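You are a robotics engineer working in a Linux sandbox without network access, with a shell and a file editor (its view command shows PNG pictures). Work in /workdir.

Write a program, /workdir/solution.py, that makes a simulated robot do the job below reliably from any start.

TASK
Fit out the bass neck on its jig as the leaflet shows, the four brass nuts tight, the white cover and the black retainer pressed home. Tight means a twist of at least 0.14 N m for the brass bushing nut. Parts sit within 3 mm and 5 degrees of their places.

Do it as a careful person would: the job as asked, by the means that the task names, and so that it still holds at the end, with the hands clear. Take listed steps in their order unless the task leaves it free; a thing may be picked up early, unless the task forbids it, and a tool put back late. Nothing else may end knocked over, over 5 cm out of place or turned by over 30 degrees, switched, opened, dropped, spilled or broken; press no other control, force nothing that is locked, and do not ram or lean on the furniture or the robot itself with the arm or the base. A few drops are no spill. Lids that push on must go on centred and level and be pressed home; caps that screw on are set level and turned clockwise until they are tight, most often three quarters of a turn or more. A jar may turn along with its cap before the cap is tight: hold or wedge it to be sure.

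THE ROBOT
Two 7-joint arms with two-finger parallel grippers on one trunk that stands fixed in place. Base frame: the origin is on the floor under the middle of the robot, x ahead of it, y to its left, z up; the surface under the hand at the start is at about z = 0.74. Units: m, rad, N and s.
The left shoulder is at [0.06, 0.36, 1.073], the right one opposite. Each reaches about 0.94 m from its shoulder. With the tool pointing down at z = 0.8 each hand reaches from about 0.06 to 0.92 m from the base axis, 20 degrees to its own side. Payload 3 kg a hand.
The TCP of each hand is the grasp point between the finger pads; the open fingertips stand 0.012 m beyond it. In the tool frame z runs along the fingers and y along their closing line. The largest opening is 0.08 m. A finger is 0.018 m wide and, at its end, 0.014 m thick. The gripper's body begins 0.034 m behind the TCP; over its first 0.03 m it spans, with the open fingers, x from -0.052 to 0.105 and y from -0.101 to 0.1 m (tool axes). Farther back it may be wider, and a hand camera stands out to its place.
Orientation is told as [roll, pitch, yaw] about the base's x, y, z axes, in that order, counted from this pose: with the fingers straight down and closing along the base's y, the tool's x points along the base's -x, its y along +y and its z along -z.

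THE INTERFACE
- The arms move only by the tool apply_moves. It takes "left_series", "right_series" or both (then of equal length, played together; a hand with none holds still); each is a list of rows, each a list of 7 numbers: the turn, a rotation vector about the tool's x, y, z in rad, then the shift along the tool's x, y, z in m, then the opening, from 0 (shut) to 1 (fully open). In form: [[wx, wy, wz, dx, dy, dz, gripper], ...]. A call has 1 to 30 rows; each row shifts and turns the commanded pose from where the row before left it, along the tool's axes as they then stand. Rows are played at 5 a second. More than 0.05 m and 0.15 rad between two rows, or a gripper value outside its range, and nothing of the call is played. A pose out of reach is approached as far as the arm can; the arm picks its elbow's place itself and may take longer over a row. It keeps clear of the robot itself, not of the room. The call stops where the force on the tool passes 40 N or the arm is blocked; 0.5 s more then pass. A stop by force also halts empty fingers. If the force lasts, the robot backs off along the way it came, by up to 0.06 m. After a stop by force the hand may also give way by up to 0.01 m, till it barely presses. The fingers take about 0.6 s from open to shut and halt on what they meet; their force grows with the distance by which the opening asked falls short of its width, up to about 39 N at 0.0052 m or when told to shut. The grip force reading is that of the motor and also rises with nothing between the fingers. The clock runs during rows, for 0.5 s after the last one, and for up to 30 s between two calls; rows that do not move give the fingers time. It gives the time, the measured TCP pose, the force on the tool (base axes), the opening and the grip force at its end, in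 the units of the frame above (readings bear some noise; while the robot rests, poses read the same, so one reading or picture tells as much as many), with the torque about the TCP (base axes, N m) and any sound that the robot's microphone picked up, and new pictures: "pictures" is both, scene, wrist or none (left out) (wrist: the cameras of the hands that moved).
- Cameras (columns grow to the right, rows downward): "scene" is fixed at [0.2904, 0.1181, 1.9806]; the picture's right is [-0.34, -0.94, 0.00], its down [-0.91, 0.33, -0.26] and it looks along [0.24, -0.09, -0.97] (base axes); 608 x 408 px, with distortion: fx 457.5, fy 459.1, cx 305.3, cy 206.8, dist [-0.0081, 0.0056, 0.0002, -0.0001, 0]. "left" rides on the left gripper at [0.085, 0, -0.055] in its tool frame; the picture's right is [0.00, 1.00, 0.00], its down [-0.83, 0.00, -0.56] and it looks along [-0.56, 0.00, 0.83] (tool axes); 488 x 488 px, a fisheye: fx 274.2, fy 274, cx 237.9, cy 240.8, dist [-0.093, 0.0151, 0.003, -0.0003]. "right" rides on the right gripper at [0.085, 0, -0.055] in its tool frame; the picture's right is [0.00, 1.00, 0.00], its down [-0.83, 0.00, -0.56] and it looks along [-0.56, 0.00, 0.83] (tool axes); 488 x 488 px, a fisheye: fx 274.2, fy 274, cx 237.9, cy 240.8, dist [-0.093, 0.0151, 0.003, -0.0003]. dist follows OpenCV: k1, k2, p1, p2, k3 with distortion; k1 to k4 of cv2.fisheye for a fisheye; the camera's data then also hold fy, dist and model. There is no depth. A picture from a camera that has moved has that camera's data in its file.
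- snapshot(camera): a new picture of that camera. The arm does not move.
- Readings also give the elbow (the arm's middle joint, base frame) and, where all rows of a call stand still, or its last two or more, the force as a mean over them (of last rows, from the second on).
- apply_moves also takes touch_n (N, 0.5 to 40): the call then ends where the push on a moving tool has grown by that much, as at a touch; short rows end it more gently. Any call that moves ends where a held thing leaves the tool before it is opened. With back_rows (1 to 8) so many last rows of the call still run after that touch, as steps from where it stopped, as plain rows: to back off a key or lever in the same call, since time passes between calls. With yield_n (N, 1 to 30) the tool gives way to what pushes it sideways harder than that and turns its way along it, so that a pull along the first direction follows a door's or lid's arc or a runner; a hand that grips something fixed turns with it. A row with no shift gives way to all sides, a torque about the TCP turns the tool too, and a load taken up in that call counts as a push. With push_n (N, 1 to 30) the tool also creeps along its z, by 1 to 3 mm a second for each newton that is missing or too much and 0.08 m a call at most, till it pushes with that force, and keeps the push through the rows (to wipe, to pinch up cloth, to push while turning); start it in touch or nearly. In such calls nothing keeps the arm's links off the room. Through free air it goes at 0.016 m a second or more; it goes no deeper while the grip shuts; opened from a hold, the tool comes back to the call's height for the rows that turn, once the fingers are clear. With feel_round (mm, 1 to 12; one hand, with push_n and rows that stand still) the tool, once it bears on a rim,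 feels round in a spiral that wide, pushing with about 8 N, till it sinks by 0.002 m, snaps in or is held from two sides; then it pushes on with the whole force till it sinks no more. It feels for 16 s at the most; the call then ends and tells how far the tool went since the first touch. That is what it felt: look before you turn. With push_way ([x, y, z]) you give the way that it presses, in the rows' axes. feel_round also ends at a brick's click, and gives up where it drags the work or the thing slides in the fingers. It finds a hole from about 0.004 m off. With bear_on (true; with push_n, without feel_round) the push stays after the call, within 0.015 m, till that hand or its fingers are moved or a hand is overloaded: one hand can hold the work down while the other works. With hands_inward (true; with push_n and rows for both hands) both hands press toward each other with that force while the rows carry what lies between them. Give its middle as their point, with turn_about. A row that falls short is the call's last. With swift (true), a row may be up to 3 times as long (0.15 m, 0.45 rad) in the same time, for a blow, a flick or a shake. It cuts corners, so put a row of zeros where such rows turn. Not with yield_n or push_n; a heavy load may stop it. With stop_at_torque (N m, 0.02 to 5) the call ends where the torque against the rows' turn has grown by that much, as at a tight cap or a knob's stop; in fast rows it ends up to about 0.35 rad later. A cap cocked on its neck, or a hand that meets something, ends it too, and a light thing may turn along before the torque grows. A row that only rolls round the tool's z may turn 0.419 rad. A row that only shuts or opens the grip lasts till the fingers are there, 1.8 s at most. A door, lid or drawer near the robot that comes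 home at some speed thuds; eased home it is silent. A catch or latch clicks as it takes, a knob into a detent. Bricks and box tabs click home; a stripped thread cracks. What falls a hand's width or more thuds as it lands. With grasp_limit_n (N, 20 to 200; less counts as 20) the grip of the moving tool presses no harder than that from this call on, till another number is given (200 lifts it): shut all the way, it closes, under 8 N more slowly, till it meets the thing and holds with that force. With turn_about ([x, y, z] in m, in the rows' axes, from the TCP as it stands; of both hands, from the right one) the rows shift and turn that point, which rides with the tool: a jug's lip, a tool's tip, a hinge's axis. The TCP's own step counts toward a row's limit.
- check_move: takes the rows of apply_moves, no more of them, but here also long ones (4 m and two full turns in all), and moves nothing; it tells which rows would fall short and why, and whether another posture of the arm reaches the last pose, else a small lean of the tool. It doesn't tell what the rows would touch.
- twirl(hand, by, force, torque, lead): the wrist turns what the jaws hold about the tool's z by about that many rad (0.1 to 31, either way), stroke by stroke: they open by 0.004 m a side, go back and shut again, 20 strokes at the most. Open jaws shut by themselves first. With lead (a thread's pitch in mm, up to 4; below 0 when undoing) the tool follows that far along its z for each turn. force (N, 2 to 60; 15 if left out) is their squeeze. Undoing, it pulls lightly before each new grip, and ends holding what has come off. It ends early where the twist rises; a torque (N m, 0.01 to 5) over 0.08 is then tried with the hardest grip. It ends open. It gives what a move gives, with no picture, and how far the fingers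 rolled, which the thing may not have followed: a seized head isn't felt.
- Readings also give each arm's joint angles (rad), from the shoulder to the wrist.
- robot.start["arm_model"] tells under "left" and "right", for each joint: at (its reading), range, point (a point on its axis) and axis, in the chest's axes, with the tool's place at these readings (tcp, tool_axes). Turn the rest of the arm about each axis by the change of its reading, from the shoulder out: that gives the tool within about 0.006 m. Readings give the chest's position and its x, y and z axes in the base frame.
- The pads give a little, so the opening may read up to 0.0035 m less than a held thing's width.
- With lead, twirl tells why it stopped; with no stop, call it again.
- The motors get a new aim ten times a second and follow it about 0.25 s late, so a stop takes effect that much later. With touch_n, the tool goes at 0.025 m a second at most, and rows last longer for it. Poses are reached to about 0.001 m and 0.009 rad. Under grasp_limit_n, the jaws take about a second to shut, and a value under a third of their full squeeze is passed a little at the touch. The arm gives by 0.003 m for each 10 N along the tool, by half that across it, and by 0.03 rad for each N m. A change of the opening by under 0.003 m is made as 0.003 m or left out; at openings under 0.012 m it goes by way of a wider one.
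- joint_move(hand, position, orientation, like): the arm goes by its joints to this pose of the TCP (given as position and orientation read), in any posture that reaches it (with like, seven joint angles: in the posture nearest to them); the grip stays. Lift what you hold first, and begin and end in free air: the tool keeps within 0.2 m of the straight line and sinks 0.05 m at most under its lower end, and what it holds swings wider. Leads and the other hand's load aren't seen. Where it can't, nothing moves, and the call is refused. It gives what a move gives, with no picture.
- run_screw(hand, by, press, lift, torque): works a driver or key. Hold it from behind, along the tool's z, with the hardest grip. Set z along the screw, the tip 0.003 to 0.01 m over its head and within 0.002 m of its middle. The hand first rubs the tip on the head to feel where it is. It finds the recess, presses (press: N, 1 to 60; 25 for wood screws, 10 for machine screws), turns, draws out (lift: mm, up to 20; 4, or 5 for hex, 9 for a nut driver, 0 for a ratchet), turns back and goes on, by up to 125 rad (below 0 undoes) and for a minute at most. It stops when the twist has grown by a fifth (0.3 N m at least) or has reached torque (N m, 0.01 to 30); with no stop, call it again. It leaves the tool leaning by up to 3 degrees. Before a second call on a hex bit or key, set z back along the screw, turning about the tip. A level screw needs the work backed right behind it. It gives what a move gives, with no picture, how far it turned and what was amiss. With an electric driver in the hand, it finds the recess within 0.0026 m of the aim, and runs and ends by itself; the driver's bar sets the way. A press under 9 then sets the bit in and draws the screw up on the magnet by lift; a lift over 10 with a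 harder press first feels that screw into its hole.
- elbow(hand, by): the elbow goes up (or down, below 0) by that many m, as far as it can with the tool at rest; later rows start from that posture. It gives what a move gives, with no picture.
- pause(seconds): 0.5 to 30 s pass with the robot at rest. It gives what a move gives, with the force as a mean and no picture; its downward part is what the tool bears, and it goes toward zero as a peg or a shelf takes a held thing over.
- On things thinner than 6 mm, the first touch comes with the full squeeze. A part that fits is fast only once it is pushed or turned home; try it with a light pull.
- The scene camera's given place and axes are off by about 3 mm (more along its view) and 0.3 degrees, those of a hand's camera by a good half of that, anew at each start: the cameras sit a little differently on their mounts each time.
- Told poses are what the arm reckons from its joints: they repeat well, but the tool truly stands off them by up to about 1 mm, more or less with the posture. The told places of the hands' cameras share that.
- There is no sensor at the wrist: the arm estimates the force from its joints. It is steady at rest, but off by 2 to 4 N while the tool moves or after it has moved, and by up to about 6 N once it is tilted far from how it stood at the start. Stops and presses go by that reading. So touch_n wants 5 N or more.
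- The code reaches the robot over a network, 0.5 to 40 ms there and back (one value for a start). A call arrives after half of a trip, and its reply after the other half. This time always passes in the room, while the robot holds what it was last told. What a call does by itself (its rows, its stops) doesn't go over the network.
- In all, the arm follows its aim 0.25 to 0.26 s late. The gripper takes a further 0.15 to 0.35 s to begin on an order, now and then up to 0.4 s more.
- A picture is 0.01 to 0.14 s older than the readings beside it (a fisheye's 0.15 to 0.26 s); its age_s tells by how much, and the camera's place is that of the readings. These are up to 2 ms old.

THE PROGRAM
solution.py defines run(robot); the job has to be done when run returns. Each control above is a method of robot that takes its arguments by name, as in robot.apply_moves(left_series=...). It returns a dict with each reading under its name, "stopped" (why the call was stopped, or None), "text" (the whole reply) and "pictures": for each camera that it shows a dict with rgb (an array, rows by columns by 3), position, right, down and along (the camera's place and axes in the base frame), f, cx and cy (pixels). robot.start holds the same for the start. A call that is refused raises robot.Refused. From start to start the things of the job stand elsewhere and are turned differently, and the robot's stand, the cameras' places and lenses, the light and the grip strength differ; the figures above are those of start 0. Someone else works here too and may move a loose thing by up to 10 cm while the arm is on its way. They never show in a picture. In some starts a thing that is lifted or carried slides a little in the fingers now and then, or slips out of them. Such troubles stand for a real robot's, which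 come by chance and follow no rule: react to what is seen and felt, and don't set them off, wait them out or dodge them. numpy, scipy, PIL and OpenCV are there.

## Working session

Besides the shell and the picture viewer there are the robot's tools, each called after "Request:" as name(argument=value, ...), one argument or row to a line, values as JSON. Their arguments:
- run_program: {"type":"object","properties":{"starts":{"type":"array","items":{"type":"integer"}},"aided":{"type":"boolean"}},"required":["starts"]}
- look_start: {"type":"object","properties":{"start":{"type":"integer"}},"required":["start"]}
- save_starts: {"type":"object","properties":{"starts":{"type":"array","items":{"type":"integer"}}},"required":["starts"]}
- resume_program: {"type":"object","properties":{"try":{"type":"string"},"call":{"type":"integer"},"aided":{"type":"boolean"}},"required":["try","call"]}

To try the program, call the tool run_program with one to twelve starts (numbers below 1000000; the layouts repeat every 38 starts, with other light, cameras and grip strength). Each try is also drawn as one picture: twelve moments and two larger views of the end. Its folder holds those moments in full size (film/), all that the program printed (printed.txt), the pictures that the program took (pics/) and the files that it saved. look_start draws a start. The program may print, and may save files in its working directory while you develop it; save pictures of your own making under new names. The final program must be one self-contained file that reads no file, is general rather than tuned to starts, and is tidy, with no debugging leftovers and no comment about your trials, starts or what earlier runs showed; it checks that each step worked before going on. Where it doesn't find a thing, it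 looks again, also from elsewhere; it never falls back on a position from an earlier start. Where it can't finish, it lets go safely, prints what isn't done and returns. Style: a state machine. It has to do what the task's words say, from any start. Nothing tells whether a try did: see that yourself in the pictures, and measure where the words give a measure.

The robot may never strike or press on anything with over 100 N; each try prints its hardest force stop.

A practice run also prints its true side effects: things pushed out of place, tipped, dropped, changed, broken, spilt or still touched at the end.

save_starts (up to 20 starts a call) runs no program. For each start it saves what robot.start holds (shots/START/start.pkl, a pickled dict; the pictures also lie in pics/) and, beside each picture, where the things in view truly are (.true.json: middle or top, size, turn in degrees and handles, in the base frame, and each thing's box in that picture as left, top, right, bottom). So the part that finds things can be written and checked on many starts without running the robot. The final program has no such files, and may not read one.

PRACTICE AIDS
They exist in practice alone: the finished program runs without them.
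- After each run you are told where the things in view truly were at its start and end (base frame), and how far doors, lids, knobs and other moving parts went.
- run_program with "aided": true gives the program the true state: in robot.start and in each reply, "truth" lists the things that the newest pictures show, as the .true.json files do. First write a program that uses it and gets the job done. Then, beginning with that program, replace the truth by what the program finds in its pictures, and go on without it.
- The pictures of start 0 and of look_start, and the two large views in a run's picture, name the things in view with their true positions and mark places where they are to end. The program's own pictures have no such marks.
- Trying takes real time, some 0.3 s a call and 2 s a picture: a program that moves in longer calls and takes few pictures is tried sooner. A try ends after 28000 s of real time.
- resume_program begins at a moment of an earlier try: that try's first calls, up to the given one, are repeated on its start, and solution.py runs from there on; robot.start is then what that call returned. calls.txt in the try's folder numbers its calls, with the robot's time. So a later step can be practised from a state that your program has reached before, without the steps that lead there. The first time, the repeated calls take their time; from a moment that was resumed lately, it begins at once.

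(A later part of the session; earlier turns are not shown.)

```bash
cd /workdir && cat src/d_hand.py
```

```text
# ---------------------------------------------------------------- the robot

class Trouble(Exception):
    """A step did not work out."""


class Rig:
    """The robot with its two hands and its newest readings."""

    def __init__(self, robot):
        self.robot, self.reading = robot, robot.start
        self.left, self.right = Hand(self, "left"), Hand(self, "right")
        self.hands = (self.right, self.left)

    def other(self, hand):
        return self.left if hand is self.right else self.right

    def play(self, series, pictures="none", **options):
        """Plays each hand's rows; tells whether they ran to their end."""
        length = max(len(rows) for rows in series.values())
        for first in range(0, length, 30):
            last = min(first + 30, length)
            parts = {hand.side + "_series": (rows + [[0.0] * 6 + rows[-1][6:]] * length)[first:last]
                     for hand, rows in series.items()}
            self.reading = self.robot.apply_moves(pictures=pictures if last == length else "none", **parts, **options)
            if self.reading["stopped"]:
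                for hand in series:
                    hand.aim = hand.pose
                return False
        return True

    def go(self, targets, speed=0.24, rest=0, **options):
        """Moves the hands to their targets together; tells whether they got there without a stop."""
        count = max(hand.rows_needed(hand.aim, target, speed) for hand, target in targets.items())
        series = {hand: hand.rows(hand.aim, target, count) + [hand.row()] * rest for hand, target in targets.items()}
        return self.play(series, **options) and all([hand.arrive(target) for hand, target in targets.items()])


class Hand:
    """One arm with its gripper and camera. aim is the pose that its motors are taken to aim at."""

    def __init__(self, rig, side):
        self.rig, self.side, self.sign = rig, side, 1 if side == "left" else -1
        self.shoulder = np.array([0.06, 0.36 * self.sign, 1.073])
        self.parking = pose([0.38, 0.55 * self.sign, 1.05], pointing())
        self.mount, self.bias, self.tint = np.eye(4), np.zeros(6), None
        self.aim, self.opening = self.pose, self.width

    def read(self, name):
        return self.rig.reading[f"{self.side}_{name}"]

    @property
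    def pose(self):
        axes = Rotation.from_euler("xyz", self.read("orientation")).as_matrix() @ FINGERS_DOWN
        return nudged(pose(self.read("position"), axes), self.bias)

    @property
    def width(self):
        return self.read("width")

    @property
    def is_parked(self):
        return gap(self.aim, self.parking)[0] < 20 * MM

    def bearing(self, tools):
        return np.arctan2(tools[..., 1, 3] - self.shoulder[1], tools[..., 0, 3] - self.shoulder[0])

    def wrist(self, tools):
        """How far the last joint stands from the middle of its range at these poses."""
        return wrap(yaw_of(tools[..., :3, :3] @ FINGERS_DOWN) - self.bearing(tools) + self.sign * math.pi / 4)

    def spare_reach(self, tools):
        """How much farther the arm could stretch at these poses."""
        way = tools[..., :3, 2]
        arm = tools[..., :3, 3] - 0.21 * way - self.shoulder
        return 0.719 - np.hypot((arm * way).sum(-1), np.linalg.norm(np.cross(arm, way), axis=-1) - 0.088)

    def strain(self, tools):
        """How awkward these poses are for the arm; infinite where it cannot take them."""
        lean, bearing, spare = np.arccos(np.clip(-tools[..., 2, 2], -1, 1)), self.bearing(tools), self.spare_reach(tools)
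        sideways = tools[..., 1, 2] * np.cos(bearing) - tools[..., 0, 2] * np.sin(bearing)
        wrist = np.abs(self.wrist(tools)) + 0.8 * np.abs(sideways)
        cost = 1.5 * lean + 0.05 * wrist + np.maximum(wrist - 2, 0) + np.maximum(1 - spare / (30 * MM), 0)
        return np.where((lean < 1.1) & (wrist < 2.65) & (spare > 6 * MM), cost, np.inf)

    def drawn_in(self, tool, by):
        """The pose, moved level toward the shoulder."""
        return shifted(tool, by * unit((self.shoulder - tool[:3, 3]) * [1, 1, 0]))

    def swing(self, start, end):
        """The turn from one pose to the other: about the vertical, the way that the wrist allows, and the rest."""
        yaw = self.wrist(end) - self.wrist(start) + self.bearing(end) - self.bearing(start)
        return yaw, turn_vector(start[:3, :3].T @ turn(-UP * yaw) @ end[:3, :3])

    def rows_needed(self, start, end, speed):
        yaw, rest = self.swing(start, end)
        return max(1, math.ceil(gap(start, end)[0] * 5 / speed), math.ceil((abs(yaw) + np.linalg.norm(rest)) / 0.145))

    def between(self, start, end, count):
        """The poses that cut the way from start to end into so many steps."""
        yaw, rest = self.swing(start, end)
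        return [pose(start[:3, 3] + share * (end - start)[:3, 3], turn(UP * yaw * share) @ start[:3, :3] @ turn(rest * share))
                for share in np.linspace(0, 1, count + 1)]

    def row(self, roll=0.0, ahead=0.0):
        return [0.0, 0.0, float(roll), 0.0, 0.0, float(ahead), float(np.clip(self.opening / 0.08, 0, 1))]

    def rows(self, start, end, count):
        steps = [inverse(a) @ b for a, b in itertools.pairwise(self.between(start, end, count))]
        return [turn_vector(step).tolist() + step[:3, 3].tolist() + self.row()[6:] for step in steps]

    def arrive(self, target):
        """Takes in where the tool has come to rest; tells whether that is at the target."""
        far, turned = gap(self.pose, target)
        near = far < 8 * MM and turned < 0.08
        self.aim = nudged(target, 0.4 * step_between(target, self.pose)) if near else self.pose
        return near

    def go(self, target, speed=0.24, **options):
        return self.rig.go({self: target}, speed, **options)

    def follow(self, stations, speed=0.24, rest=0, **options):
        """Moves through several poses in one go, with a short halt at each corner."""
        rows = []
        for start, end in itertools.pairwise([self.aim] + stations):
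            rows += [self.row()] * bool(rows) + self.rows(start, end, self.rows_needed(start, end, speed))
        return self.rig.play({self: rows + [self.row()] * rest}, **options) and self.arrive(stations[-1])

    def land(self, target, tolerance):
        """Comes to the target, anew if need be, till the tool stands within the tolerance sideways."""
        arrived = self.go(target, 0.08, rest=1)
        for _ in range(5):
            miss = step_between(target, self.pose)
            if not arrived or np.linalg.norm(miss[:2]) < tolerance and np.linalg.norm(miss[3:]) < 0.012:
                break
            arrived = self.follow([shifted(target, np.array([1.5, 1.5, 3]) * MM), target], rest=1)
        return arrived

    def ease_to(self, target, force=7):
        """Moves gently till the tool is at the target or bears on something; tells how far short it stays."""
        way = unit((target - self.pose)[:3, 3])
        for _ in range(3):
            before = self.pose
            if self.go(target, 0.025, touch_n=force) or min(gap(self.pose, target)[0], gap(self.pose, before)[0]) < 2.5 * MM:
                break
        return (target - self.pose)[:3, 3] @ way

    def push_down(self, force, rows, **options):
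        """Plays the rows while pressing straight down with that force."""
        self.rig.play({self: rows}, push_n=force, push_way=(-self.pose[2, :3]).tolist(), **options)
        self.aim = self.pose

    def roll(self, angle, step, ahead=0.0, **options):
        """Turns the last joint (clockwise seen from the wrist) in rows of that step; tells whether nothing stopped it."""
        count = max(1, math.ceil(abs(angle) / step))
        done = self.rig.play({self: [self.row(angle / count, ahead / count)] * count}, **options)
        self.aim = self.pose
        return done

    def set_opening(self, width, **options):
        self.opening = width
        return self.rig.play({self: [self.row()]}, **options)

    def look(self):
        """A picture of the hand's camera, whose told place also shows how far the tool's reading is off."""
        self.rig.play({self: [self.row()]}, pictures="wrist")
        shot = self.rig.reading["pictures"][self.side]
        self.tint = table_tint(shot["rgb"]) if self.tint is None else self.tint
        picture = Picture(shot, self.width, self.mount, self.tint)
        change = step_between(self.pose, picture.tool)
        self.bias, self.aim = self.bias + change, nudged(self.aim, change)
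        return picture


def camera_on(spot, distance, yaw=0.0, pitch=0.0):
    """The tool's pose at which its camera looks straight at the spot."""
    axes = pointing(yaw, pitch)
    return pose(spot - axes @ (CAMERA_SEAT[:3, 3] + distance * CAMERA_SEAT[:3, 2]), axes)
```

```bash
cd /workdir && cat src/e_scene.py src/f_finder.py
```

```text
# ---------------------------------------------------------------- the bench as a map

GREY, WOOD, PAINT, LACQUER, FRETS, CLUTTER = range(6)


class Terrain:
    """The highest point over each square millimetre of the bench, and what sort of surface lies there."""

    CORNER, SIZE = np.array([0.1, -0.9]), (1200, 1900)

    def __init__(self):
        self.height, self.surface = np.full(self.SIZE, TABLE, np.float32), np.full(self.SIZE, GREY, np.uint8)

    @classmethod
    def cells(cls, points):
        index = np.rint((points[..., :2] - cls.CORNER) / MM).astype(int)
        return np.clip(index[..., 0], 0, cls.SIZE[0] - 1), np.clip(index[..., 1], 0, cls.SIZE[1] - 1)

    def at(self, points):
        return self.height[self.cells(points)]

    def add(self, shape, place, surfaces=CLUTTER):
        for corners, surface in zip(shape.solids, np.broadcast_to(surfaces, len(shape.solids))):
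            points = apply(place, corners)
            rows, columns = self.cells(points)
            window = np.s_[rows.min():rows.max() + 1, columns.min():columns.max() + 1]
            mask = np.zeros(self.height[window].shape, np.uint8)
            cv2.fillConvexPoly(mask, cv2.convexHull(np.c_[columns - columns.min(), rows - rows.min()].astype(np.int32)), 1)
            raised = (mask > 0) & (self.height[window] < points[:, 2].max())
            self.height[window][raised], self.surface[window][raised] = points[:, 2].max(), surface

    def grown(self, margin):
        """The same map with everything wider by the margin."""
        other, size = copy.copy(self), 2 * round(margin / MM) + 1
        other.height = cv2.dilate(self.height, cv2.getStructuringElement(cv2.MORPH_ELLIPSE, (size, size)))
        return other

    def hides(self, points, eye):
        ways, hidden = unit(eye - points), np.zeros(len(points), bool)
        for step in (2, 4, 6, 9, 12, 16, 21, 27, 34, 42, 52, 64, 80, 100, 130, 170):
            on_way = points + ways * step * MM
            hidden |= on_way[:, 2] < self.at(on_way) - 1 * MM
        return hidden


class Plan:
    """A grid over the bench on which pictures are laid as if they had been taken from straight above."""

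    def __init__(self, low, high, cell):
        self.cell = cell
        self.flat = np.stack(np.meshgrid(*(np.arange(a, b, cell) for a, b in zip(low, high)), indexing="ij"), -1)

    def tones(self, picture, height, terrain=None, farthest=0.6):
        """The picture's tones at each cell, and how well the picture shows that cell (0: not at all)."""
        points = np.dstack([self.flat, np.broadcast_to(height, self.flat.shape[:2])])
        distance = np.linalg.norm(points - picture.eye, axis=-1)
        seen = (distance < farthest) & (picture.eye[2] - points[..., 2] > 0.45 * distance)
        pixels = picture.project(points[seen])
        good = picture.shows(points[seen], pixels)
        if terrain:
            good &= ~terrain.hides(points[seen], picture.eye)
        seen[seen] = good
        tones = np.zeros(points.shape, np.float32)
        if good.any():
            tones[seen] = picture.sample(pixels[good], picture.tones)
        return tones, seen * (0.2 / distance) ** 2

    def blend(self, pictures, height):
        """The tones of all pictures together, and where any of them shows the bench."""
        tones, weights = (np.array(part) for part in zip(*(self.tones(picture, height) for picture in pictures)))
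        return (tones * weights[..., None]).sum(0) / (weights.sum(0)[..., None] + 1e-9), weights.sum(0) > 0

    def disc(self, radius):
        size = 2 * round(radius / self.cell) + 1
        return cv2.getStructuringElement(cv2.MORPH_ELLIPSE, (size, size))

    def patch(self, mask, closing, opening):
        """The places of the largest patch in the mask, once gaps are closed and thin bits taken off."""
        mask = cv2.morphologyEx(mask.astype(np.uint8), cv2.MORPH_CLOSE, self.disc(closing))
        labels, count = ndimage.label(cv2.morphologyEx(mask, cv2.MORPH_OPEN, self.disc(opening)))
        return self.flat[labels == 1 + np.bincount(labels.ravel())[1:].argmax()] if count else self.flat[:0, 0]


WHOLE_BENCH = Plan((0.2, -0.7), (1.15, 0.7), 3 * MM)


def table_tint(rgb):
    """The table's colour in a picture from high above, in which it is the commonest dark thing."""
    colours = cv2.blur(rgb.astype(np.float32), (5, 5))[100:300, 100:380].reshape(-1, 3) + 10
    return np.median(colours[colours.sum(1) < np.median(colours.sum(1))], 0) * 1.15


def frame_round(places, height):
    """The pose of the least rectangle round the places, with x along its length and to the robot's right."""
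    middle, (length, width), angle = cv2.minAreaRect((places / MM).astype(np.float32))
    yaw = math.radians(angle if length > width else angle + 90)
    return pose([middle[0] * MM, middle[1] * MM, height], yaw=wrap(yaw + math.pi / 2, math.pi) - math.pi / 2)


def spot_plate(pictures):
    """The rough pose of the jig's green plate, or None."""
    tones, _ = WHOLE_BENCH.blend(pictures, PLATE_TOP)
    places = WHOLE_BENCH.patch((tones[..., 2] > 0.14) & (tones[..., 1] < 0.35), 18 * MM, 12 * MM)
    return frame_round(places, PLATE_TOP) if len(places) > 400 else None


def best_fit(shape, guesses, pictures, loose, least):
    """The pose of the best supported fit from any of the guesses, or None."""
    fits = [fit(shape, guess, pictures, loose, (10, 8, 6, 4, 3, 2, 1.5)) for guess in guesses]
    best = max(fits, key=lambda one: one.support * (one.count > 50))
    return best.place if best.support > least and best.count > 50 else None


def nearest(pictures, spot, count):
    """Those of the pictures that show the spot best."""
    showing = [picture for picture in pictures if picture.shows(spot[None])[0]]
    return sorted(showing, key=lambda picture: np.linalg.norm(picture.eye - spot))[:count]


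def find_neck(pictures):
    """The neck's pose, from its pink headstock, or None."""
    for height in (TABLE + 14 * MM, HEAD_TOP, HEAD_TOP + 20 * MM):
        tones, _ = WHOLE_BENCH.blend(pictures, height)
        places = WHOLE_BENCH.patch(tones[..., 2] < -0.22, 9 * MM, 12 * MM)
        if len(places) > 500:
            rough = frame_round(places, height)
            guesses = [rough @ pose(yaw=yaw) @ pose([x * MM, 0, 0]) for yaw in (0, math.pi) for x in (4, 12)]
            neck = best_fit(HEAD, guesses, nearest(pictures, rough[:3, 3], 3), slack(6, 4, 2, 3), 0.35)
            if neck is not None:
                return neck
    return None


def find_board(pictures, jig):
    """The pose of the wooden parts board, or None."""
    tones, _ = WHOLE_BENCH.blend(pictures, BOARD_TOP)
    beside = apply(inverse(jig), np.dstack([WHOLE_BENCH.flat, tones[..., 0]]))[..., 0] > 85 * MM
    places = WHOLE_BENCH.patch(beside & (tones[..., 1] > 0.35) & (tones[..., 2] > -0.15), 3 * MM, 21 * MM)
    if len(places) < 1500:
        return None
    rough = frame_round(places, BOARD_TOP)
    return best_fit(BOARD, [rough, rough @ pose(yaw=math.pi)], nearest(pictures, rough[:3, 3], 5), slack(6, 0, 0, 3), 0.3)


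def find_leaflet(pictures, jig):
    """The pose of the leaflet that leans behind the jig, from its white foot; at the worst, close behind the jig."""
    tones, _ = WHOLE_BENCH.blend(pictures, TABLE)
    offset = WHOLE_BENCH.flat - jig[:2, 3]
    behind = (offset[..., 0] > 80 * MM) & (offset[..., 1] > -0.4)
    white = behind & (tones[..., 0] > 0.45) & (tones[..., 1] < 0.35)
    places = WHOLE_BENCH.patch(white, 15 * MM, 15 * MM)
    if len(places) < 500:
        return pose(apply(jig, [0.2, 0.11, TABLE - PLATE_TOP]), jig[:3, :3])
    ys = np.unique(places[:, 1])
    xs = np.array([places[places[:, 1] == y, 0].min() for y in ys])
    lines = [np.abs(xs - slope * (ys - y) - x) < 4 * MM for slope in np.arange(-0.3, 0.31, 0.015) for x, y in zip(xs[::4], ys[::4])]
    foot = max(lines, key=np.sum)
    slope, x = np.polyfit(ys[foot], xs[foot], 1)
    strip = (white & (np.abs(WHOLE_BENCH.flat @ [1, -slope] - x - 4 * MM) < 8 * MM)).any(0)
    runs, _ = ndimage.label(ndimage.binary_closing(strip, np.ones(4)))
    end = WHOLE_BENCH.flat[0, runs == 1 + np.bincount(runs)[1:].argmax(), 1].min()
    return pose([x + slope * end - 2 * MM, end, TABLE], yaw=-math.pi / 2 - math.atan(slope))


def find_table_corner(pictures, jig):
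    """Where the table ends toward the robot (x) and to its right (y), from the brown rim of its grey top."""
    tones, seen = WHOLE_BENCH.blend(pictures, TABLE)
    warmth, offset = np.ma.masked_array(tones[..., 1], ~seen), WHOLE_BENCH.flat - jig[:2, 3]
    xs, ys = offset[:, 0, 0], offset[0, :, 1]
    corner = []
    for along, band, beyond in ((xs, warmth[:, np.abs(ys + 0.2) < 0.25], -0.1), (ys, warmth[np.abs(xs) < 0.24].T, -0.38)):
        profile = np.ma.median(band, 1)
        corner.append(along[((profile[:-2] - profile[2:]).filled(0) * (along[2:] < beyond)).argmax() + 1])
    return jig[:2, 3] + corner


# ---------------------------------------------------------------- finding the loose parts

def spread_directions(count):
    height, angle = 1 - (2 * np.arange(count) + 1) / count, np.arange(count) * math.pi * (3 - math.sqrt(5))
    return np.c_[np.sqrt(1 - height ** 2) * np.cos(angle), np.sqrt(1 - height ** 2) * np.sin(angle), height]


SIGHT_LINES = spread_directions(300)
LEANS = [turn(angle * np.array([math.cos(way), math.sin(way), 0])) for angle, count in ((0.3, 8), (0.6, 12))
         for way in np.arange(count) * 2 * math.pi / count]


class Kind:
    """A sort of loose part.

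    rests are its directions that may point up when it lies still, period is the turn about its axis (degrees) after
    which it looks the same, lightness and warmth are the ranges of its tones.
    """

    def __init__(self, name, shape, count, rests, period, lightness, warmth):
        self.name, self.shape, self.count, self.period = name, shape, count, period
        self.rests, self.lightness, self.warmth = unit(np.array(rests, float)), lightness, warmth
        self.filling = shape.filling(150)

    def outlines(self):
        """For each line of sight, an even choice of the edge points that show."""
        seen = [self.shape.seen_from(self.shape.middle + 0.2 * way) for way in SIGHT_LINES]
        return np.array([index[np.linspace(0, len(index) - 1, 48).astype(int)] for index in seen])

    @functools.cache
    def attitudes(self, leaning):
        """The axes that the part may have on level ground, or also leaning on something."""
        found = []
        for up in self.rests:
            axial = abs(up[2]) > 0.99
            for yaw in np.radians(np.arange(0, self.period if axial else 360, 10)):
                axes = turn(UP * yaw) @ turn_onto(up, UP)
                found += [axes] + [lean @ axes for lean in LEANS if leaning and axial]
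        return np.array(found)


HEADS = Kind("machine head", MACHINE_HEAD, 4, [UP, (0, 1, -0.22), (0, -1, -0.22), (1, 0, -0.1), (-0.62, 0, -0.78)], 360,
             (0.1, 1.1), (-0.15, 0.35))
WASHERS = Kind("washer", WASHER, 4, [UP], 10, (0.1, 1.3), (-0.15, 0.45))
NUTS = Kind("brass nut", NUT, 4, [UP, (1, 0, 0)], 60, (-0.8, 1.5), (0.5, 1.5))
BONES = Kind("bone nut", BONE, 1, [UP, (0, 1, 0)], 180, (0.4, 1.6), (0.0, 0.35))
RETAINERS = Kind("retainer", RETAINER, 1, [UP, -UP, (0.9, 0, 0.44)], 10, (-1.2, 0.35), (-0.15, 0.3))
COVERS = Kind("cover", COVER, 1, [UP, -UP, (0, 0.6, 0.8), (0, -0.6, 0.8)], 360, (0.4, 1.7), (-0.1, 0.3))
KINDS = (HEADS, COVERS, BONES, NUTS, WASHERS, RETAINERS)

Sighting = collections.namedtuple("Sighting", "kind place score")
SURE, LIKELY = 0.62, 0.42


def peaks(plan, values, least):
    """The places where the values are highest for 12 mm around, the highest first."""
    top = (values > least) & (values >= cv2.dilate(values, plan.disc(12 * MM)))
    return list(plan.flat[top][np.argsort(-values[top])])


def odd_spots(plan, pictures, terrain):
    """Places whose tones differ from those of the surface that should lie there."""
    level, surface = terrain.at(plan.flat), terrain.surface[terrain.cells(plan.flat)]
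    even = cv2.morphologyEx(level, cv2.MORPH_GRADIENT, plan.disc(2 * MM)) < 1 * MM
    total, weights = np.zeros((2,) + level.shape, np.float32)
    for picture in pictures:
        tones, weight = plan.tones(picture, level, terrain)
        for sort in range(CLUTTER):
            mask = (weight > 0) & even & (surface == sort)
            if mask.sum() > 100:
                rest = (tones - np.median(tones[mask], 0)) / [0.3, 0.12, 0.06]
                for width in (25 * MM, 12 * MM):
                    plain = mask / (1 + (rest ** 2).sum(2)) ** 2
                    sums = cv2.GaussianBlur(np.dstack([rest * plain[..., None], plain]).astype(np.float32), (0, 0), width / plan.cell)
                    rest -= sums[..., :3] / (sums[..., 3:] + 0.02)
                total += mask * weight * np.minimum(np.linalg.norm(rest, axis=2), 2.5)
                weights += mask * weight
    total, weights = (cv2.GaussianBlur(one, (0, 0), 4 * MM / plan.cell) for one in (total, weights))
    return peaks(plan, total / (weights + 0.15), 0.5)


def round_spots(plan, pictures, terrain):
    """Places above which a faint circle like the head of a standing retainer shows."""
    size = round(12 * MM / plan.cell)
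    x, y = np.mgrid[-size:size + 1, -size:size + 1] * plan.cell
    ring = np.exp(-((np.hypot(x, y) - 9.4 * MM) / (0.7 * plan.cell)) ** 2)
    kernels = [ring * wave(2 * np.arctan2(y, x)) / ring.sum() for wave in (np.cos, np.sin)]
    found = []
    for level in (TABLE, BOARD_TOP):
        total, weights = 0, 0
        for picture in pictures:
            tones, weight = plan.tones(picture, level + 19.5 * MM, terrain)
            along, across = np.gradient(tones[..., 0])
            trust = cv2.erode(weight.astype(np.float32), np.ones((3, 3))) / (along ** 2 + across ** 2 + 0.025 ** 2)
            for wave, kernel in zip((along ** 2 - across ** 2, 2 * along * across), kernels):
                total = total + cv2.filter2D(wave * trust, -1, kernel)
            weights = weights + cv2.filter2D(weight, -1, ring / ring.sum())
        there = (np.abs(terrain.at(plan.flat) - level) < 2 * MM) & (terrain.surface[terrain.cells(plan.flat)] != CLUTTER)
        found.append(there * total / (weights + 0.5))
    return peaks(plan, np.max(found, 0).astype(np.float32), 0.1)


def levels_near(terrain, spot, radius):
    """The heights of the surfaces round the spot, the widest first."""
    around = terrain.at(spot[:2] + radius * np.mgrid[-1:1:9j, -1:1:9j].reshape(2, -1).T)
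    levels, counts = np.unique(around.round(4), return_counts=True)
    return levels[np.argsort(-counts)]


def guesses(kind, spot, pictures, terrain):
    """Poses near the spot at which the part's edges would lie well on those of the pictures, the best first."""
    shape, found = kind.shape, []
    levels = levels_near(terrain, spot, 1.3 * shape.radius)
    axes = kind.attitudes(len(levels) > 1 and kind is not HEADS)
    lowest = ((shape.corners - shape.middle) @ axes[:, 2].T).min(0)
    span = np.clip(0.75 * shape.radius, 12 * MM, 30 * MM)
    steps = np.arange(-span, span + MM, max(2 * MM, span / 10))
    offsets = np.array([(x, y, 0) for x in steps for y in steps])
    for level in levels[:2]:
        middles = np.r_[spot[:2], level] - lowest[:, None] * UP
        score = np.zeros((len(axes), len(offsets)))
        for picture in pictures:
            index = kind.outlines[(np.einsum("oji,oj->oi", axes, picture.eye - middles) @ SIGHT_LINES.T).argmax(1)]
            points = (shape.points[index] - shape.middle) @ axes.transpose(0, 2, 1) + middles[:, None]
            pixels = picture.project(points)
            along = picture.project(points + 0.1 * MM * shape.ways[index] @ axes.transpose(0, 2, 1)) - pixels
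            normal = np.rint(np.arctan2(along[..., 1], along[..., 0]) * 8 / math.pi + 4).astype(int) % 8
            _, rows, columns = picture.edge_maps.shape
            cells = (normal * rows * columns + np.rint(pixels) @ [1, columns]).astype(np.int32)
            shifts = (np.rint(picture.project(middles[0] + offsets) - picture.project(middles[0])) @ [1, columns]).astype(np.int32)
            score += picture.edge_maps.take(cells[..., None] + shifts, mode="clip").mean(1) / len(pictures)
        found += [(row.max(), middle + offsets[row.argmax()], one) for row, middle, one in zip(score, middles, axes)]
    found.sort(key=lambda one: -one[0])
    return [pose(middle - one @ shape.middle, one) for score, middle, one in found[:300] if score > max(0.18, 0.75 * found[0][0])]


def sunk(kind, place, terrain):
    """How deep the part would reach into what lies under it."""
    points = apply(place, kind.shape.points)
    floor = np.min([terrain.at(points + [x, y, 0]) for x in (-2.5 * MM, 2.5 * MM) for y in (-2.5 * MM, 2.5 * MM)], 0)
    return (floor - points[:, 2]).max()


def middle_of(kind, place):
    return apply(place, kind.shape.middle)


def is_level(place):
    return bool(abs(place[2, 2]) > 0.9999)


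def tones_fit(kind, place, pictures):
    points = apply(place, kind.filling)
    tones = np.vstack([picture.sample(picture.project(points), picture.tones) for picture in pictures])
    dim, bright = np.percentile(tones[:, 0], (40, 85))
    return bright > kind.lightness[0] and dim < kind.lightness[1] and kind.warmth[0] < np.median(tones[:, 1]) < kind.warmth[1]


def groove_depth(place, pictures):
    """How much darker the places of the bone nut's grooves are than the rest of that face; middling if it is hidden."""
    points = apply(place, np.array([[(x + beside, 0, 11.2) for x in (-15, -5, 5, 15)] for beside in (0, -2.5, 2.5)]) * MM)
    facing = [picture for picture in pictures if unit(picture.eye - place[:3, 3]) @ place[:3, 2] > 0.25]
    light = [picture.sample(picture.project(points), picture.tones)[..., 0] for picture in facing]
    return np.mean([np.median(one[1:].mean(0) - one[0]) for one in light]) if light else 0.07


def refine(kind, guess, pictures, terrain, level):
    """The sighting that a guess leads to, with the part kept level at its height or left free."""
    loose = slack(2.5, 0.1, 0, 6 * (kind.period > 10)) if level else slack(2.5, 1.5, 8, 8)
    place = fit(kind.shape, guess, pictures, loose, (5, 3, 2, 2) + (2, 1.5) * (not level), terrain).place
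    checks = [fit(kind.shape, place, [picture], slack(0.2, 0.2), (1.5,), terrain) for picture in pictures]
    weights = np.array([min(one.count / 40, 1) for one in checks])
    score = (weights @ [one.support for one in checks] + 0.1) / (weights.sum() + 0.4) - 0.05 * (not level)
    score -= 0.06 * max(sunk(kind, place, terrain) / MM - 2.5, 0)
    return Sighting(kind, place, score * tones_fit(kind, place, pictures))


def best_pictures(pictures, spot, terrain, count):
    """Those of the pictures that show the surroundings of the spot best."""
    points = np.r_[spot[:2], 0] + np.array([[0, 0, 0], [1, 1, 0], [1, -1, 0], [-1, 1, 0], [-1, -1, 0]]) * 8 * MM
    points[:, 2] = terrain.at(points) + 8 * MM
    ranked = []
    for picture in pictures:
        shown = (picture.shows(points) & ~terrain.hides(points, picture.eye)).mean()
        way = picture.eye - points[0]
        if shown > 0.5 and np.linalg.norm(way) < 0.5:
            ranked.append((np.linalg.norm(way) / shown / unit(way)[2] ** 0.5, picture))
    return [picture for _, picture in sorted(ranked, key=lambda pair: pair[0])[:count]]


def identify(kind, spot, pictures, terrain):
    """The best sighting of such a part near the spot; its score is 0 where there is none."""
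    views, found, tried = best_pictures(pictures, spot, terrain, 4), [Sighting(kind, None, 0.0)], {True: [], False: []}
    for guess in guesses(kind, spot, views, terrain) if views else []:
        uneven = len(levels_near(terrain, middle_of(kind, guess), kind.shape.radius)) > 1
        for level in [True] * is_level(guess) + [False] * (uneven or not is_level(guess)):
            if len(tried[level]) < 3 - level and all(gap(guess, other)[1] > 0.4 for other in tried[level]):
                if sunk(kind, guess, terrain) < 5 * MM:
                    tried[level].append(guess)
                    found += [refine(kind, guess, views, terrain, level)] if tones_fit(kind, guess, views) else []
    best = max(found, key=lambda one: one.score)
    if kind is BONES and best.score > 0:
        rolled = best.place @ pose([0, 0, 11.2 * MM], turn([math.pi, 0, 0]))
        return best._replace(place=max(best.place, rolled, key=lambda place: groove_depth(place, views)))
    return best


def find_parts(wanted, plan, pictures, terrain):
    """Sightings of the wanted numbers of parts, as far as the pictures show them on that part of the bench."""
    spots, found, terrain = odd_spots(plan, pictures, terrain)[:45], [], copy.deepcopy(terrain)

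    def taken(points):
        return np.mean(terrain.surface[terrain.cells(points)] == CLUTTER) > 0.2

    def accept(one, least):
        if one.score > least and not taken(apply(one.place, one.kind.filling)) and sunk(one.kind, one.place, terrain) < 5 * MM:
            found.append(one)
            terrain.add(one.kind.shape, one.place)

    for kind in filter(wanted.get, KINDS):
        enough, sightings = len(found) + wanted[kind], []
        for spot in (round_spots(plan, pictures, terrain)[:8] if kind is RETAINERS else []) + spots:
            if len(found) < enough and not taken(spot):
                sightings.append(identify(kind, spot, pictures, terrain))
                accept(sightings[-1], SURE)
        for one in sorted(sightings, key=lambda one: -one.score):
            if len(found) < enough:
                accept(one, LIKELY)
    return found
```

```bash
cd /workdir && cat src/g_planner.py src/h_bench.py
```

```text
# ---------------------------------------------------------------- ways to hold a part

NECKS = Kind("neck", NECK, 1, [UP], 360, None, None)

# A pinch: the spot between the pads and their closing directions (degrees) in the part's frame, the width there, how
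# far the fingertips may reach past the spot (mm), a penalty, and whether the part can be put in its seat that way.
Pinch = collections.namedtuple("Pinch", "spot yaws width depths penalty fitting")
ALL_ROUND, ACROSS, ALONG = range(0, 360, 15), (90, 270), (0, 180)
PINCHES = {
    NECKS: [Pinch((x, 0, -2), ACROSS, 48, (4,), abs(x + 300) / 20, True) for x in (-300, -275, -325)],
    HEADS: [Pinch((0, 0, 26), ALL_ROUND, 13.7, (9, 5), 0, True), Pinch((0, 0, 8), ACROSS, 26, (6, 2), 1, False)],
    WASHERS: [Pinch((0, 0, 0.75), ALL_ROUND, 22.6, (3.75,), 0, True), Pinch((0, 0, 0.75), ALL_ROUND, 22.6, (0.75,), 2.5, True)],
    NUTS: [Pinch((0, 0, 4), range(0, 360, 60), 19, (2.5, 1.5, 0.5), 0, True),
           Pinch((0, 0, 4), range(15, 360, 30), 21.2, (2.5, 0.5), 0.8, True)],
    BONES: [Pinch((x, 0, 8.5), ACROSS, 5, (2.2, 1), abs(x) / 15, True) for x in (0, -10, 10)]
    + [Pinch((0, 0, 9.6), ACROSS, 5, (0.9,), 1, True), Pinch((0, 0, 5.6), ALONG, 40, (4, 1.7, 0.5), 0.5, False)],
    RETAINERS: [Pinch((0, 0, 17), ALL_ROUND, 18.8, (4.5, 2.2), 0, True), Pinch((0, 0, 11.6), ALL_ROUND, 9, (2,), 0.3, False),
                Pinch((0, 0, 5), ALL_ROUND, 4.9, (2.5,), 0.8, False)],
    COVERS: [Pinch((-10, 0, 8.25), ACROSS, 21.6, (3.2, 1.55), 0, True),
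             Pinch((0.15, 0, 8.25), ALONG, 40.1, (4, 1.55), 0.3, False)],
}

# How a part is seated: how far above its final place it is let go (mm), how widely it is felt into place (mm), with what force.
Seating = collections.namedtuple("Seating", "release feel force")
SEATING = {NECKS: Seating(0, 0, 0), HEADS: Seating(0, 3, 8), WASHERS: Seating(3.5, 2, 6), NUTS: Seating(6.3, 0, 0),
           BONES: Seating(0, 2, 8), RETAINERS: Seating(0, 2, 15), COVERS: Seating(2, 2, 12)}

# A grip: the tool's pose in the part's frame, the width, a penalty, and whether it serves for seating.
Grip = collections.namedtuple("Grip", "tool width penalty fitting")


def opening_for(width):
    return width + 6 * MM if width < 45 * MM else 70 * MM


@functools.cache
def grips_of(kind):
    """Every grip in which only the pads meet the part."""
    grips = []
    for pinch in PINCHES[kind]:
        spot, width = np.array(pinch.spot) * MM, pinch.width * MM
        for yaw, pitch in itertools.product(pinch.yaws, range(0, 360, 5)):
            axes = pointing(math.radians(yaw - 90), math.radians(pitch))
            points = (kind.shape.points - spot) @ axes / MM
            wide = np.abs(points[:, 1]) > pinch.width / 2 + 0.7
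            for depth, side in itertools.product(pinch.depths, (0, -6, 6)):
                x, z = np.abs(points[:, 0] + side), points[:, 2] + 12 - depth
                if not (wide & (x < 10) & (z < 12.3) | (x < 21) & (z < -31)).any():
                    penalty = pinch.penalty + 0.15 * (pinch.depths[0] - depth) + 0.05 * abs(side)
                    grips.append(Grip(pose(spot - axes @ [side, 0, 12 - depth] * MM, axes), width, penalty, pinch.fitting))
    return grips


# ---------------------------------------------------------------- room for the hands

def skin(boxes, spacing):
    """Points over the faces of the boxes."""
    found = []
    for low, high in boxes:
        grid = np.stack(np.meshgrid(*(np.linspace(a, b, math.ceil((b - a) / spacing) + 1) for a, b in zip(low, high))), -1)
        found.append(grid[((grid == low) | (grid == high)).any(-1)])
    return np.vstack(found)


def swept_fingers(width, opening):
    """The boxes that the fingers pass through from one width to the other."""
    both = np.array([finger_boxes(width), finger_boxes(opening)])
    return np.stack([both[:, :, 0].min(0), both[:, :, 1].max(0)], 1)


BODY_SKIN = skin(BODY_BOXES, 12 * MM)


class Room:
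    """Tells where the hand fits among the things of a terrain."""

    def __init__(self, terrain):
        self.terrain = terrain
        self.grown = functools.cache(lambda margin: terrain.grown(margin * MM))

    def headroom(self, margin, tools, points):
        """How far the lowest of the tool's points stays above things widened by the margin (mm), at each of the poses."""
        placed = points @ tools[:, :3, :3].transpose(0, 2, 1) + tools[:, None, :3, 3]
        return (placed[..., 2] - self.grown(margin).at(placed)).min(1)

    def crowding(self, tools, width):
        """How close the hand comes to things when it grips that width at these poses; infinite where it would hit them."""
        boxes, cost = swept_fingers(width, opening_for(width)), np.full(len(tools), np.inf)
        fingers, free = skin(boxes, 4 * MM), np.arange(len(tools))
        for margin, points, least in ((1, skin(boxes, 1), -0.2), (4, skin(BODY_BOXES, 1), 3), (1, fingers, -0.2), (4, BODY_SKIN, 3)):
            free = free[self.headroom(margin, tools[free], points) > least * MM]
        opened = skin(finger_boxes(opening_for(width)), 4 * MM)
        cost[free] = sum(toll * (self.headroom(margin, tools[free], points) < least * MM)
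                         for margin, points, least, toll in ((2, opened, -0.2, 1), (4, opened, -0.2, 0.5), (9, BODY_SKIN, 6, 1)))
        return cost

    def in_free_air(self, tools, opening, load=np.zeros((0, 3))):
        """By how much the hand and its load have more than enough height at these poses."""
        points = np.vstack([skin(finger_boxes(opening), 9 * MM), BODY_SKIN, load])
        return self.headroom(9, np.array(tools), points) - 12 * MM

    def route(self, hand, target, load):
        """Stations that take the hand over everything to the target: up, across and down."""
        routes = []
        for pull in (0, 0.06, 0.12, 0.2):
            corners = [hand.aim] + [hand.drawn_in(end, pull) for end in (hand.aim, target) if pull] + [target]
            way = np.array([one for a, b in itertools.pairwise(corners) for one in hand.between(a, b, hand.rows_needed(a, b, 0.07))])
            spare = self.in_free_air(way, max(hand.opening, hand.width), load)
            height = max(way[spare < 0, 2, 3] - spare[spare < 0], default=0)
            way[:, 2, 3] = np.maximum(way[:, 2, 3], height)
            stations = [shifted(corner, UP * max(height - corner[2, 3], 0)) for corner in corners] + [target]
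            legs = [gap(a, b) for a, b in itertools.pairwise([hand.aim] + stations)]
            length = sum(far for far, _ in legs) + (hand.spare_reach(way).min() < 3 * MM)
            routes.append((length, [station for station, leg in zip(stations, legs) if max(leg) > 0.5 * MM] or [target]))
            if length < gap(hand.aim, target)[0] + 0.15:
                break
        return min(routes, key=lambda route: route[0])[1]

    def viewpoints(self, hand, spot, distance, count):
        """The cost and the poses of so many clear views of the spot from different sides."""
        ranges, yaws, pitches = (1, 1.35, 1.7), np.radians(range(0, 360, 30)), (-0.2, 0.1, 0.35)
        choices = list(itertools.product(ranges, yaws, pitches))
        tools = np.array([camera_on(spot, distance * far, yaw, pitch) for far, yaw, pitch in choices])
        eyes = (tools @ CAMERA_SEAT)[:, :3, 3]
        around = spot + np.array([[0, 0, 0], [1, 1, 0], [1, -1, 0], [-1, 1, 0], [-1, -1, 0]]) * 8 * MM
        around[:, 2] = np.maximum(around[:, 2], self.terrain.at(around))
        hidden = np.array([self.terrain.hides(around, eye).mean() for eye in eyes])
        turning = np.abs(hand.wrist(tools) - hand.wrist(hand.aim))
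        cost = hand.strain(tools) + 5 * hidden + 0.1 * turning + [2 * (far - 1) - 1.5 * pitch for far, _, pitch in choices]
        cost[self.in_free_air(tools, 0.08) < 0] = np.inf
        total, chosen = 0, []
        for _ in range(count):
            best = cost.argmin()
            total += cost[best]
            chosen.append(tools[best])
            cost += 20 * np.maximum(unit(eyes - spot) @ unit(eyes[best] - spot) - 0.75, 0)
        return total, chosen


# ---------------------------------------------------------------- choosing hands and grips

Hold = collections.namedtuple("Hold", "cost hand grip place")

# The poses at which the right and the left hand meet, tip to tip, to pass a part on.
MEETING = {"right": pose([0.4, 0, 0.97], pointing(math.pi / 2, -math.pi / 2)),
           "left": pose([0.4, 0, 0.97], turn([-math.pi / 2, 0, 0]) @ pointing())}


def holds(hand, grips, places, room, shunned=()):
    """The grips in which the hand can have the part at one of the places, each with the best of them; the best first."""
    found = []
    for width in sorted({grip.width for grip in grips}):
        alike = [grip for grip in grips if grip.width == width]
        tools = np.array(places)[None] @ np.array([grip.tool for grip in alike])[:, None]
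        cost = hand.strain(tools) + 0.4 * (hand.side == "left")
        for tool in shunned:
            cost += 1.5 * ((tools[..., :3, :3] * tool[:3, :3]).sum((-1, -2)) > 2.85)
        possible = np.isfinite(cost) & (cost <= np.sort(cost, 1)[:, min(7, len(places) - 1), None])
        cost[~possible] = np.inf
        cost[possible] += room.crowding(tools[possible], width)
        found += [Hold(row.min() + grip.penalty, hand, grip, places[row.argmin()])
                  for grip, row in zip(alike, cost) if np.isfinite(row.min())]
    return sorted(found, key=lambda hold: hold.cost)


def best_carry(picks, goals, room, seating):
    """Of the picks, the one whose grip also serves best at one of the goals: (cost, pick, put), or None."""
    picks, best = [pick for pick in picks if pick.grip.fitting or not seating], None
    for first in range(0, len(picks), 60):
        if best and picks[first].cost > best[0]:
            break
        for hand in {pick.hand: None for pick in picks[first:first + 60]}:
            batch = {id(pick.grip): pick for pick in picks[first:first + 60] if pick.hand is hand}
            for put in holds(hand, [pick.grip for pick in batch.values()], goals, room):
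                pick = batch[id(put.grip)]
                cost = pick.cost + put.cost - put.grip.penalty
                best = (cost, pick, put) if not best or cost < best[0] else best
    return best


def fingers_clash(a, b):
    """Whether two hands get in each other's way when they hold a part in these grips."""
    points = apply(inverse(a.tool) @ b.tool, skin([*swept_fingers(b.width, opening_for(b.width)), BODY_BOXES[0]], 3 * MM))
    boxes = [*swept_fingers(a.width, opening_for(a.width)), *BODY_BOXES]
    return any(((points > low - 0.3 * MM) & (points < high + 0.3 * MM)).all(1).any() for low, high in boxes)


def best_handover(picks, puts):
    """The pick and the put with the other hand whose grips lie best for passing the part on: (cost, pick, put), or None."""
    pairs = []
    for giver, taker in (("right", "left"), ("left", "right")):
        givers, takers = ([hold for hold in group if hold.hand.side == side][:1500] for group, side in ((picks, giver), (puts, taker)))
        if givers and takers:
            facing = (inverse(MEETING[giver]) @ MEETING[taker])[:3, :3]
            wanted = np.array([(hold.grip.tool[:3, :3] @ facing).ravel() for hold in givers])
            off = np.arccos(np.clip((wanted @ np.array([hold.grip.tool[:3, :3].ravel() for hold in takers]).T - 1) / 2, -1, 1))
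            cost = np.add.outer([hold.cost for hold in givers], [hold.cost for hold in takers]) + np.where(off < 0.85, off, np.inf)
            for i, j in zip(*np.unravel_index(np.argsort(cost, None)[:300], cost.shape)):
                pairs += [(cost[i, j], givers[i], takers[j])] if np.isfinite(cost[i, j]) else []
    pairs.sort(key=lambda pair: pair[0])
    return next((pair for pair in pairs if not fingers_clash(pair[1].grip, pair[2].grip)), None)


# ---------------------------------------------------------------- what is known of the bench

class Part:
    """A thing of the kit and where it is."""

    def __init__(self, kind, place):
        self.kind, self.place = kind, place

    @property
    def middle(self):
        return middle_of(self.kind, self.place)


class Seat:
    """Where a part is to be put (mm): on the jig for machine heads and the neck, on the neck for the rest."""

    def __init__(self, kind, x, y, z, yaw=0.0):
        self.kind, self.local = kind, pose(np.array([x, y, z]) * MM, yaw=yaw)
        self.part, self.fastened = None, False


def likenesses(kind):
    """The poses in a part's own frame that it may take just as well in its seat."""
    turns = [pose(yaw=yaw) for yaw in np.radians(range(0, 360, 15 if kind.period < 180 else kind.period))]
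    flip = pose(2 * kind.shape.middle, turn([math.pi, 0, 0]))
    return turns + [one @ flip for one in turns if kind in (WASHERS, NUTS)]


class Bench:
    """The fixed things, the loose parts and the seats."""

    def __init__(self, jig, leaflet):
        self.jig, self.leaflet, self.board, self.corner, self.neck = jig, leaflet, None, None, None
        self.loose = []
        self.seats = [Seat(HEADS, x, y, (POCKET_FLOOR - PLATE_TOP) / MM, math.copysign(math.pi / 2, y)) for x, y in POSTS]
        self.seats += [Seat(NECKS, 0, 0, (HEAD_TOP - PLATE_TOP) / MM)]
        self.seats += [Seat(kind, x, y, z) for kind, z in ((WASHERS, 0.5), (NUTS, 2)) for x, y in POSTS]
        self.seats += [Seat(BONES, SLOT_X, 0, SLOT_FLOOR, math.pi / 2), Seat(RETAINERS, 0, 0, -8), Seat(COVERS, COVER_X, 0, -6.7)]

    def place_of(self, seat):
        return (self.jig if seat.kind in (HEADS, NECKS) else self.neck.place) @ seat.local

    def open_seats(self, kind):
        return [seat for seat in self.seats if seat.kind is kind and not seat.part]

    def lying(self, kind):
        return [part for part in self.loose if part.kind is kind]

    def missing(self):
        """How many parts of each kind are neither seated nor known to lie about."""
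        counts = {kind: len(self.open_seats(kind)) - len(self.lying(kind)) for kind in KINDS}
        return {kind: count for kind, count in counts.items() if count > 0}

    def sits_in(self, part, seat):
        """Whether the part lies as it should in the seat; a nut, or a part still to be pressed, may stand higher."""
        higher = {NUTS: 8.5, RETAINERS: 4.5, COVERS: 4.5}.get(part.kind, 2) * MM
        for likeness in likenesses(part.kind):
            off = inverse(self.place_of(seat) @ likeness) @ part.place
            height = (part.middle - middle_of(part.kind, self.place_of(seat)))[2]
            if np.linalg.norm(off[:2, 3]) < 2 * MM and height < higher and tilt_of(off) < 0.14 and abs(yaw_of(off)) < 0.14:
                return True
        return False

    def enter(self, part):
        """Books a part that was seen, as seated or as loose."""
        seat = next((seat for seat in self.open_seats(part.kind) if self.sits_in(part, seat)), None)
        if seat:
            seat.part = part
        else:
            self.loose.append(part)

    def terrain(self, without=None, foreseen=False):
        """The map of all that is known, but for one part; if foreseen, with the machine heads and the neck on the jig."""
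        terrain = Terrain()
        things = [(JIG_BASE, self.jig, WOOD), (PLATE, self.jig, PAINT), (CRADLE, self.jig, CLUTTER), (LEAFLET, self.leaflet, CLUTTER)]
        things += [(BOARD, self.board, WOOD)] * (self.board is not None)
        if foreseen:
            things += [(seat.kind.shape, self.place_of(seat), CLUTTER) for seat in self.seats if seat.kind in (HEADS, NECKS)]
        elif self.neck and self.neck is not without:
            things += [(NECK, self.neck.place, CLUTTER if self.open_seats(NECKS) else (LACQUER, FRETS, FRETS))]
        for part in self.loose + [seat.part for seat in self.seats if seat.part]:
            if part is not without and part is not self.neck and not (foreseen and part.kind is HEADS):
                things += [(part.kind.shape, part.place, CLUTTER)]
        for thing in things:
            terrain.add(*thing)
        return terrain

    def bears(self, spot):
        """Whether the spot lies well within the table's edges."""
        return (spot[:2] > self.corner + 30 * MM).all()

    def around(self, spot, radius):
        """The plan of the table round the spot."""
        return Plan(np.maximum(spot[:2] - radius, self.corner + 8 * MM), np.maximum(spot[:2], self.corner) + radius, 1.5 * MM)

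    def free_spots(self, part):
        """Some roomy spots on the table in front of the jig that will stay free."""
        now, later = self.terrain(part).height, self.terrain(part, foreseen=True).height
        spots = Plan(self.corner + 40 * MM, self.jig[:2, 3] + [0.1, 0.4], 15 * MM).flat.reshape(-1, 2)
        cost = np.linalg.norm(spots - [0.45, self.jig[1, 3] - 0.05], axis=1)
        for free, enough in ((np.maximum(now, later) < TABLE + MM, 55), (later < TABLE + 38 * MM, 115)):
            room = cv2.distanceTransform(free.astype(np.uint8), cv2.DIST_L2, 5)[Terrain.cells(spots)]
            cost += np.maximum(1 - room / enough, 0) * 2
        chosen = []
        for _ in range(3):
            chosen.append(spots[cost.argmin()])
            cost[np.linalg.norm(spots - chosen[-1], axis=1) < 50 * MM] = np.inf
        return chosen

    def resting_places(self, part, up=UP, leans=(np.eye(3),)):
        """Poses in which the part could be set down on a free spot with that direction of its own pointing up."""
        shape, places = part.kind.shape, []
        widest = 60 if part.kind is COVERS and up is UP else 180
        for spot, yaw, lean in itertools.product(self.free_spots(part), np.radians(range(-widest, widest + 1, 30)), leans):
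            axes = turn(UP * (yaw_of(self.jig) + yaw)) @ lean @ turn_onto(up, UP)
            places.append(pose([*(spot - (axes @ shape.middle)[:2]), TABLE - (shape.corners @ axes[2]).min()], axes))
        return places


# ---------------------------------------------------------------- plans for one part

# How a part gets on: the pick, the put (with the other hand if it is passed on), and the seat or None for a free spot.
Move = collections.namedtuple("Move", "cost part pick put seat")
# How a part is dragged out of a tight place: by which hand, from which pose of its shut fingers on the part, how far.
Drag = collections.namedtuple("Drag", "cost part hand tool shift")
SLIGHT_LEANS = [turn([x, y, 0]) for x, y in ((0.17, 0), (-0.17, 0), (0, 0.17), (0, -0.17))]


class Planner:
    """Finds the hands and grips by which parts get to their seats, if need be by way of the table or the other hand."""

    def __init__(self, hands, bench, failed=()):
        self.hands, self.bench, self.failed = hands, bench, failed

    def picks(self, part, room):
        shunned = [tool for tool in self.failed if np.linalg.norm(tool[:3, 3] - part.middle) < 40 * MM]
        return sorted((hold for hand in self.hands for hold in holds(hand, grips_of(part.kind), [part.place], room, shunned)),
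                      key=lambda hold: hold.cost)

    def goals(self, seat):
        """The poses at which a part may be let go at its seat."""
        place = shifted(self.bench.place_of(seat), UP * SEATING[seat.kind].release * MM)
        return [place @ likeness for likeness in likenesses(seat.kind)]

    def to_seat(self, parts, seat):
        """The best move that takes one of the parts straight to the seat, or None."""
        moves = []
        for part in parts:
            room = Room(self.bench.terrain(part))
            found = best_carry(self.picks(part, room), self.goals(seat), room, True)
            moves += [Move(found[0], part, *found[1:], seat)] if found else []
            if found and found[0] < 0.9:
                break
        return min(moves, key=lambda move: move.cost, default=None)

    def aside(self, part, picks, room):
        """The best move that stands the part up on a free spot, or None."""
        found = (best_carry(picks, self.bench.resting_places(part), room, False)
                 or best_carry(picks, self.bench.resting_places(part, leans=SLIGHT_LEANS), room, False))
        return found and Move(found[0], part, *found[1:], None)

    def as_it_lies(self, part, picks, room):
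        """The best move that lays the part on a free spot much as it lies now, or None."""
        up = max(part.kind.rests, key=lambda up: up @ part.place[2, :3])
        found = best_carry(picks, self.bench.resting_places(part, up), room, False)
        return found and Move(found[0], part, *found[1:], None)

    def passed_on(self, part, picks, room, seat):
        """The best move by which one hand passes the part to the other for the seat or a free spot, or None."""
        grips = [grip for grip in grips_of(part.kind) if grip.fitting]
        for goals, goal in ((self.goals(seat), seat), (self.bench.resting_places(part), None)):
            found = best_handover(picks, sorted((put for hand in self.hands for put in holds(hand, grips, goals, room)),
                                                key=lambda put: put.cost))
            if found:
                return Move(found[0], part, *found[1:], goal)
        return None

    def dragged(self, part, room):
        """The best way to drag the part along the bench to where it can be gripped, or None."""
        points = apply(part.place, part.kind.shape.points)
        top = np.r_[part.middle[:2], points[:, 2].max()]
        leant = [(pointing(yaw, pitch), pitch) for yaw in np.radians(range(0, 360, 15)) for pitch in (0, -0.2, 0.2, -0.4, 0.4, -0.6, 0.6)]
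        tools = np.array([pose(top - axes @ [9 * MM * np.sign(-pitch), 0, 12 * MM], axes) for axes, pitch in leant])
        sunk_now, drags = max(sunk(part.kind, part.place, room.terrain), 0), []
        for angle in yaw_of(self.bench.jig) + np.radians(range(0, 360, 15)):
            costs = np.array([hand.strain(tools) for hand in self.hands])
            for step in range(21):
                shift = step * 8 * MM * np.array([math.cos(angle), math.sin(angle), 0])
                place, moved = shifted(part.place, shift), pose(shift) @ tools
                costs = np.maximum(costs, [hand.strain(moved) for hand in self.hands])
                open_to = np.isfinite(costs).any(0)
                costs[:, open_to] += np.where(np.isfinite(room.crowding(moved[open_to], 0)), 0, np.inf)
                if sunk(part.kind, place, room.terrain) > sunk_now + MM or np.isinf(costs.min()) or not self.bench.bears(top + shift):
                    break
                picks = self.picks(Part(part.kind, place), room) if step in (3, 6, 10, 15, 20) else []
                if picks:
                    hand, tool = np.unravel_index(costs.argmin(), costs.shape)
                    drags.append(Drag(costs.min() + picks[0].cost + 0.06 * step, part, self.hands[hand], tools[tool], shift))
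        return min(drags, key=lambda drag: drag.cost, default=None)

    def next_move(self, parts, seat):
        """The move that best brings one of the parts nearer to the seat, or None."""
        direct = self.to_seat(parts, seat)
        if direct and direct.cost < 4:
            return direct
        for part in [direct.part] if direct else parts:
            room = Room(self.bench.terrain(part))
            picks = self.picks(part, room)
            aside = self.aside(part, picks, room)
            if direct:
                return aside if aside and aside.cost + 1.5 < direct.cost else direct
            move = aside or self.passed_on(part, picks, room, seat) or self.as_it_lies(part, picks, room) or self.dragged(part, room)
            if move:
                return move
        return None

    def clearing_move(self):
        """A move for a part that would be hard to get at once the machine heads and the neck are on the jig, or None."""
        for part in self.bench.loose:
            if abs(apply(inverse(self.bench.jig), part.middle)[1]) < 0.16:
                later = self.picks(part, Room(self.bench.terrain(part, foreseen=True)))
                if later and later[0].cost < 1.5:
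                    continue
                room = Room(self.bench.terrain(part))
                picks = self.picks(part, room)
                if not later or picks and later[0].cost > picks[0].cost + 1:
                    move = self.aside(part, picks, room) or self.as_it_lies(part, picks, room)
                    move = move or not later and self.dragged(part, room)
                    if move:
                        return move
        return None
```

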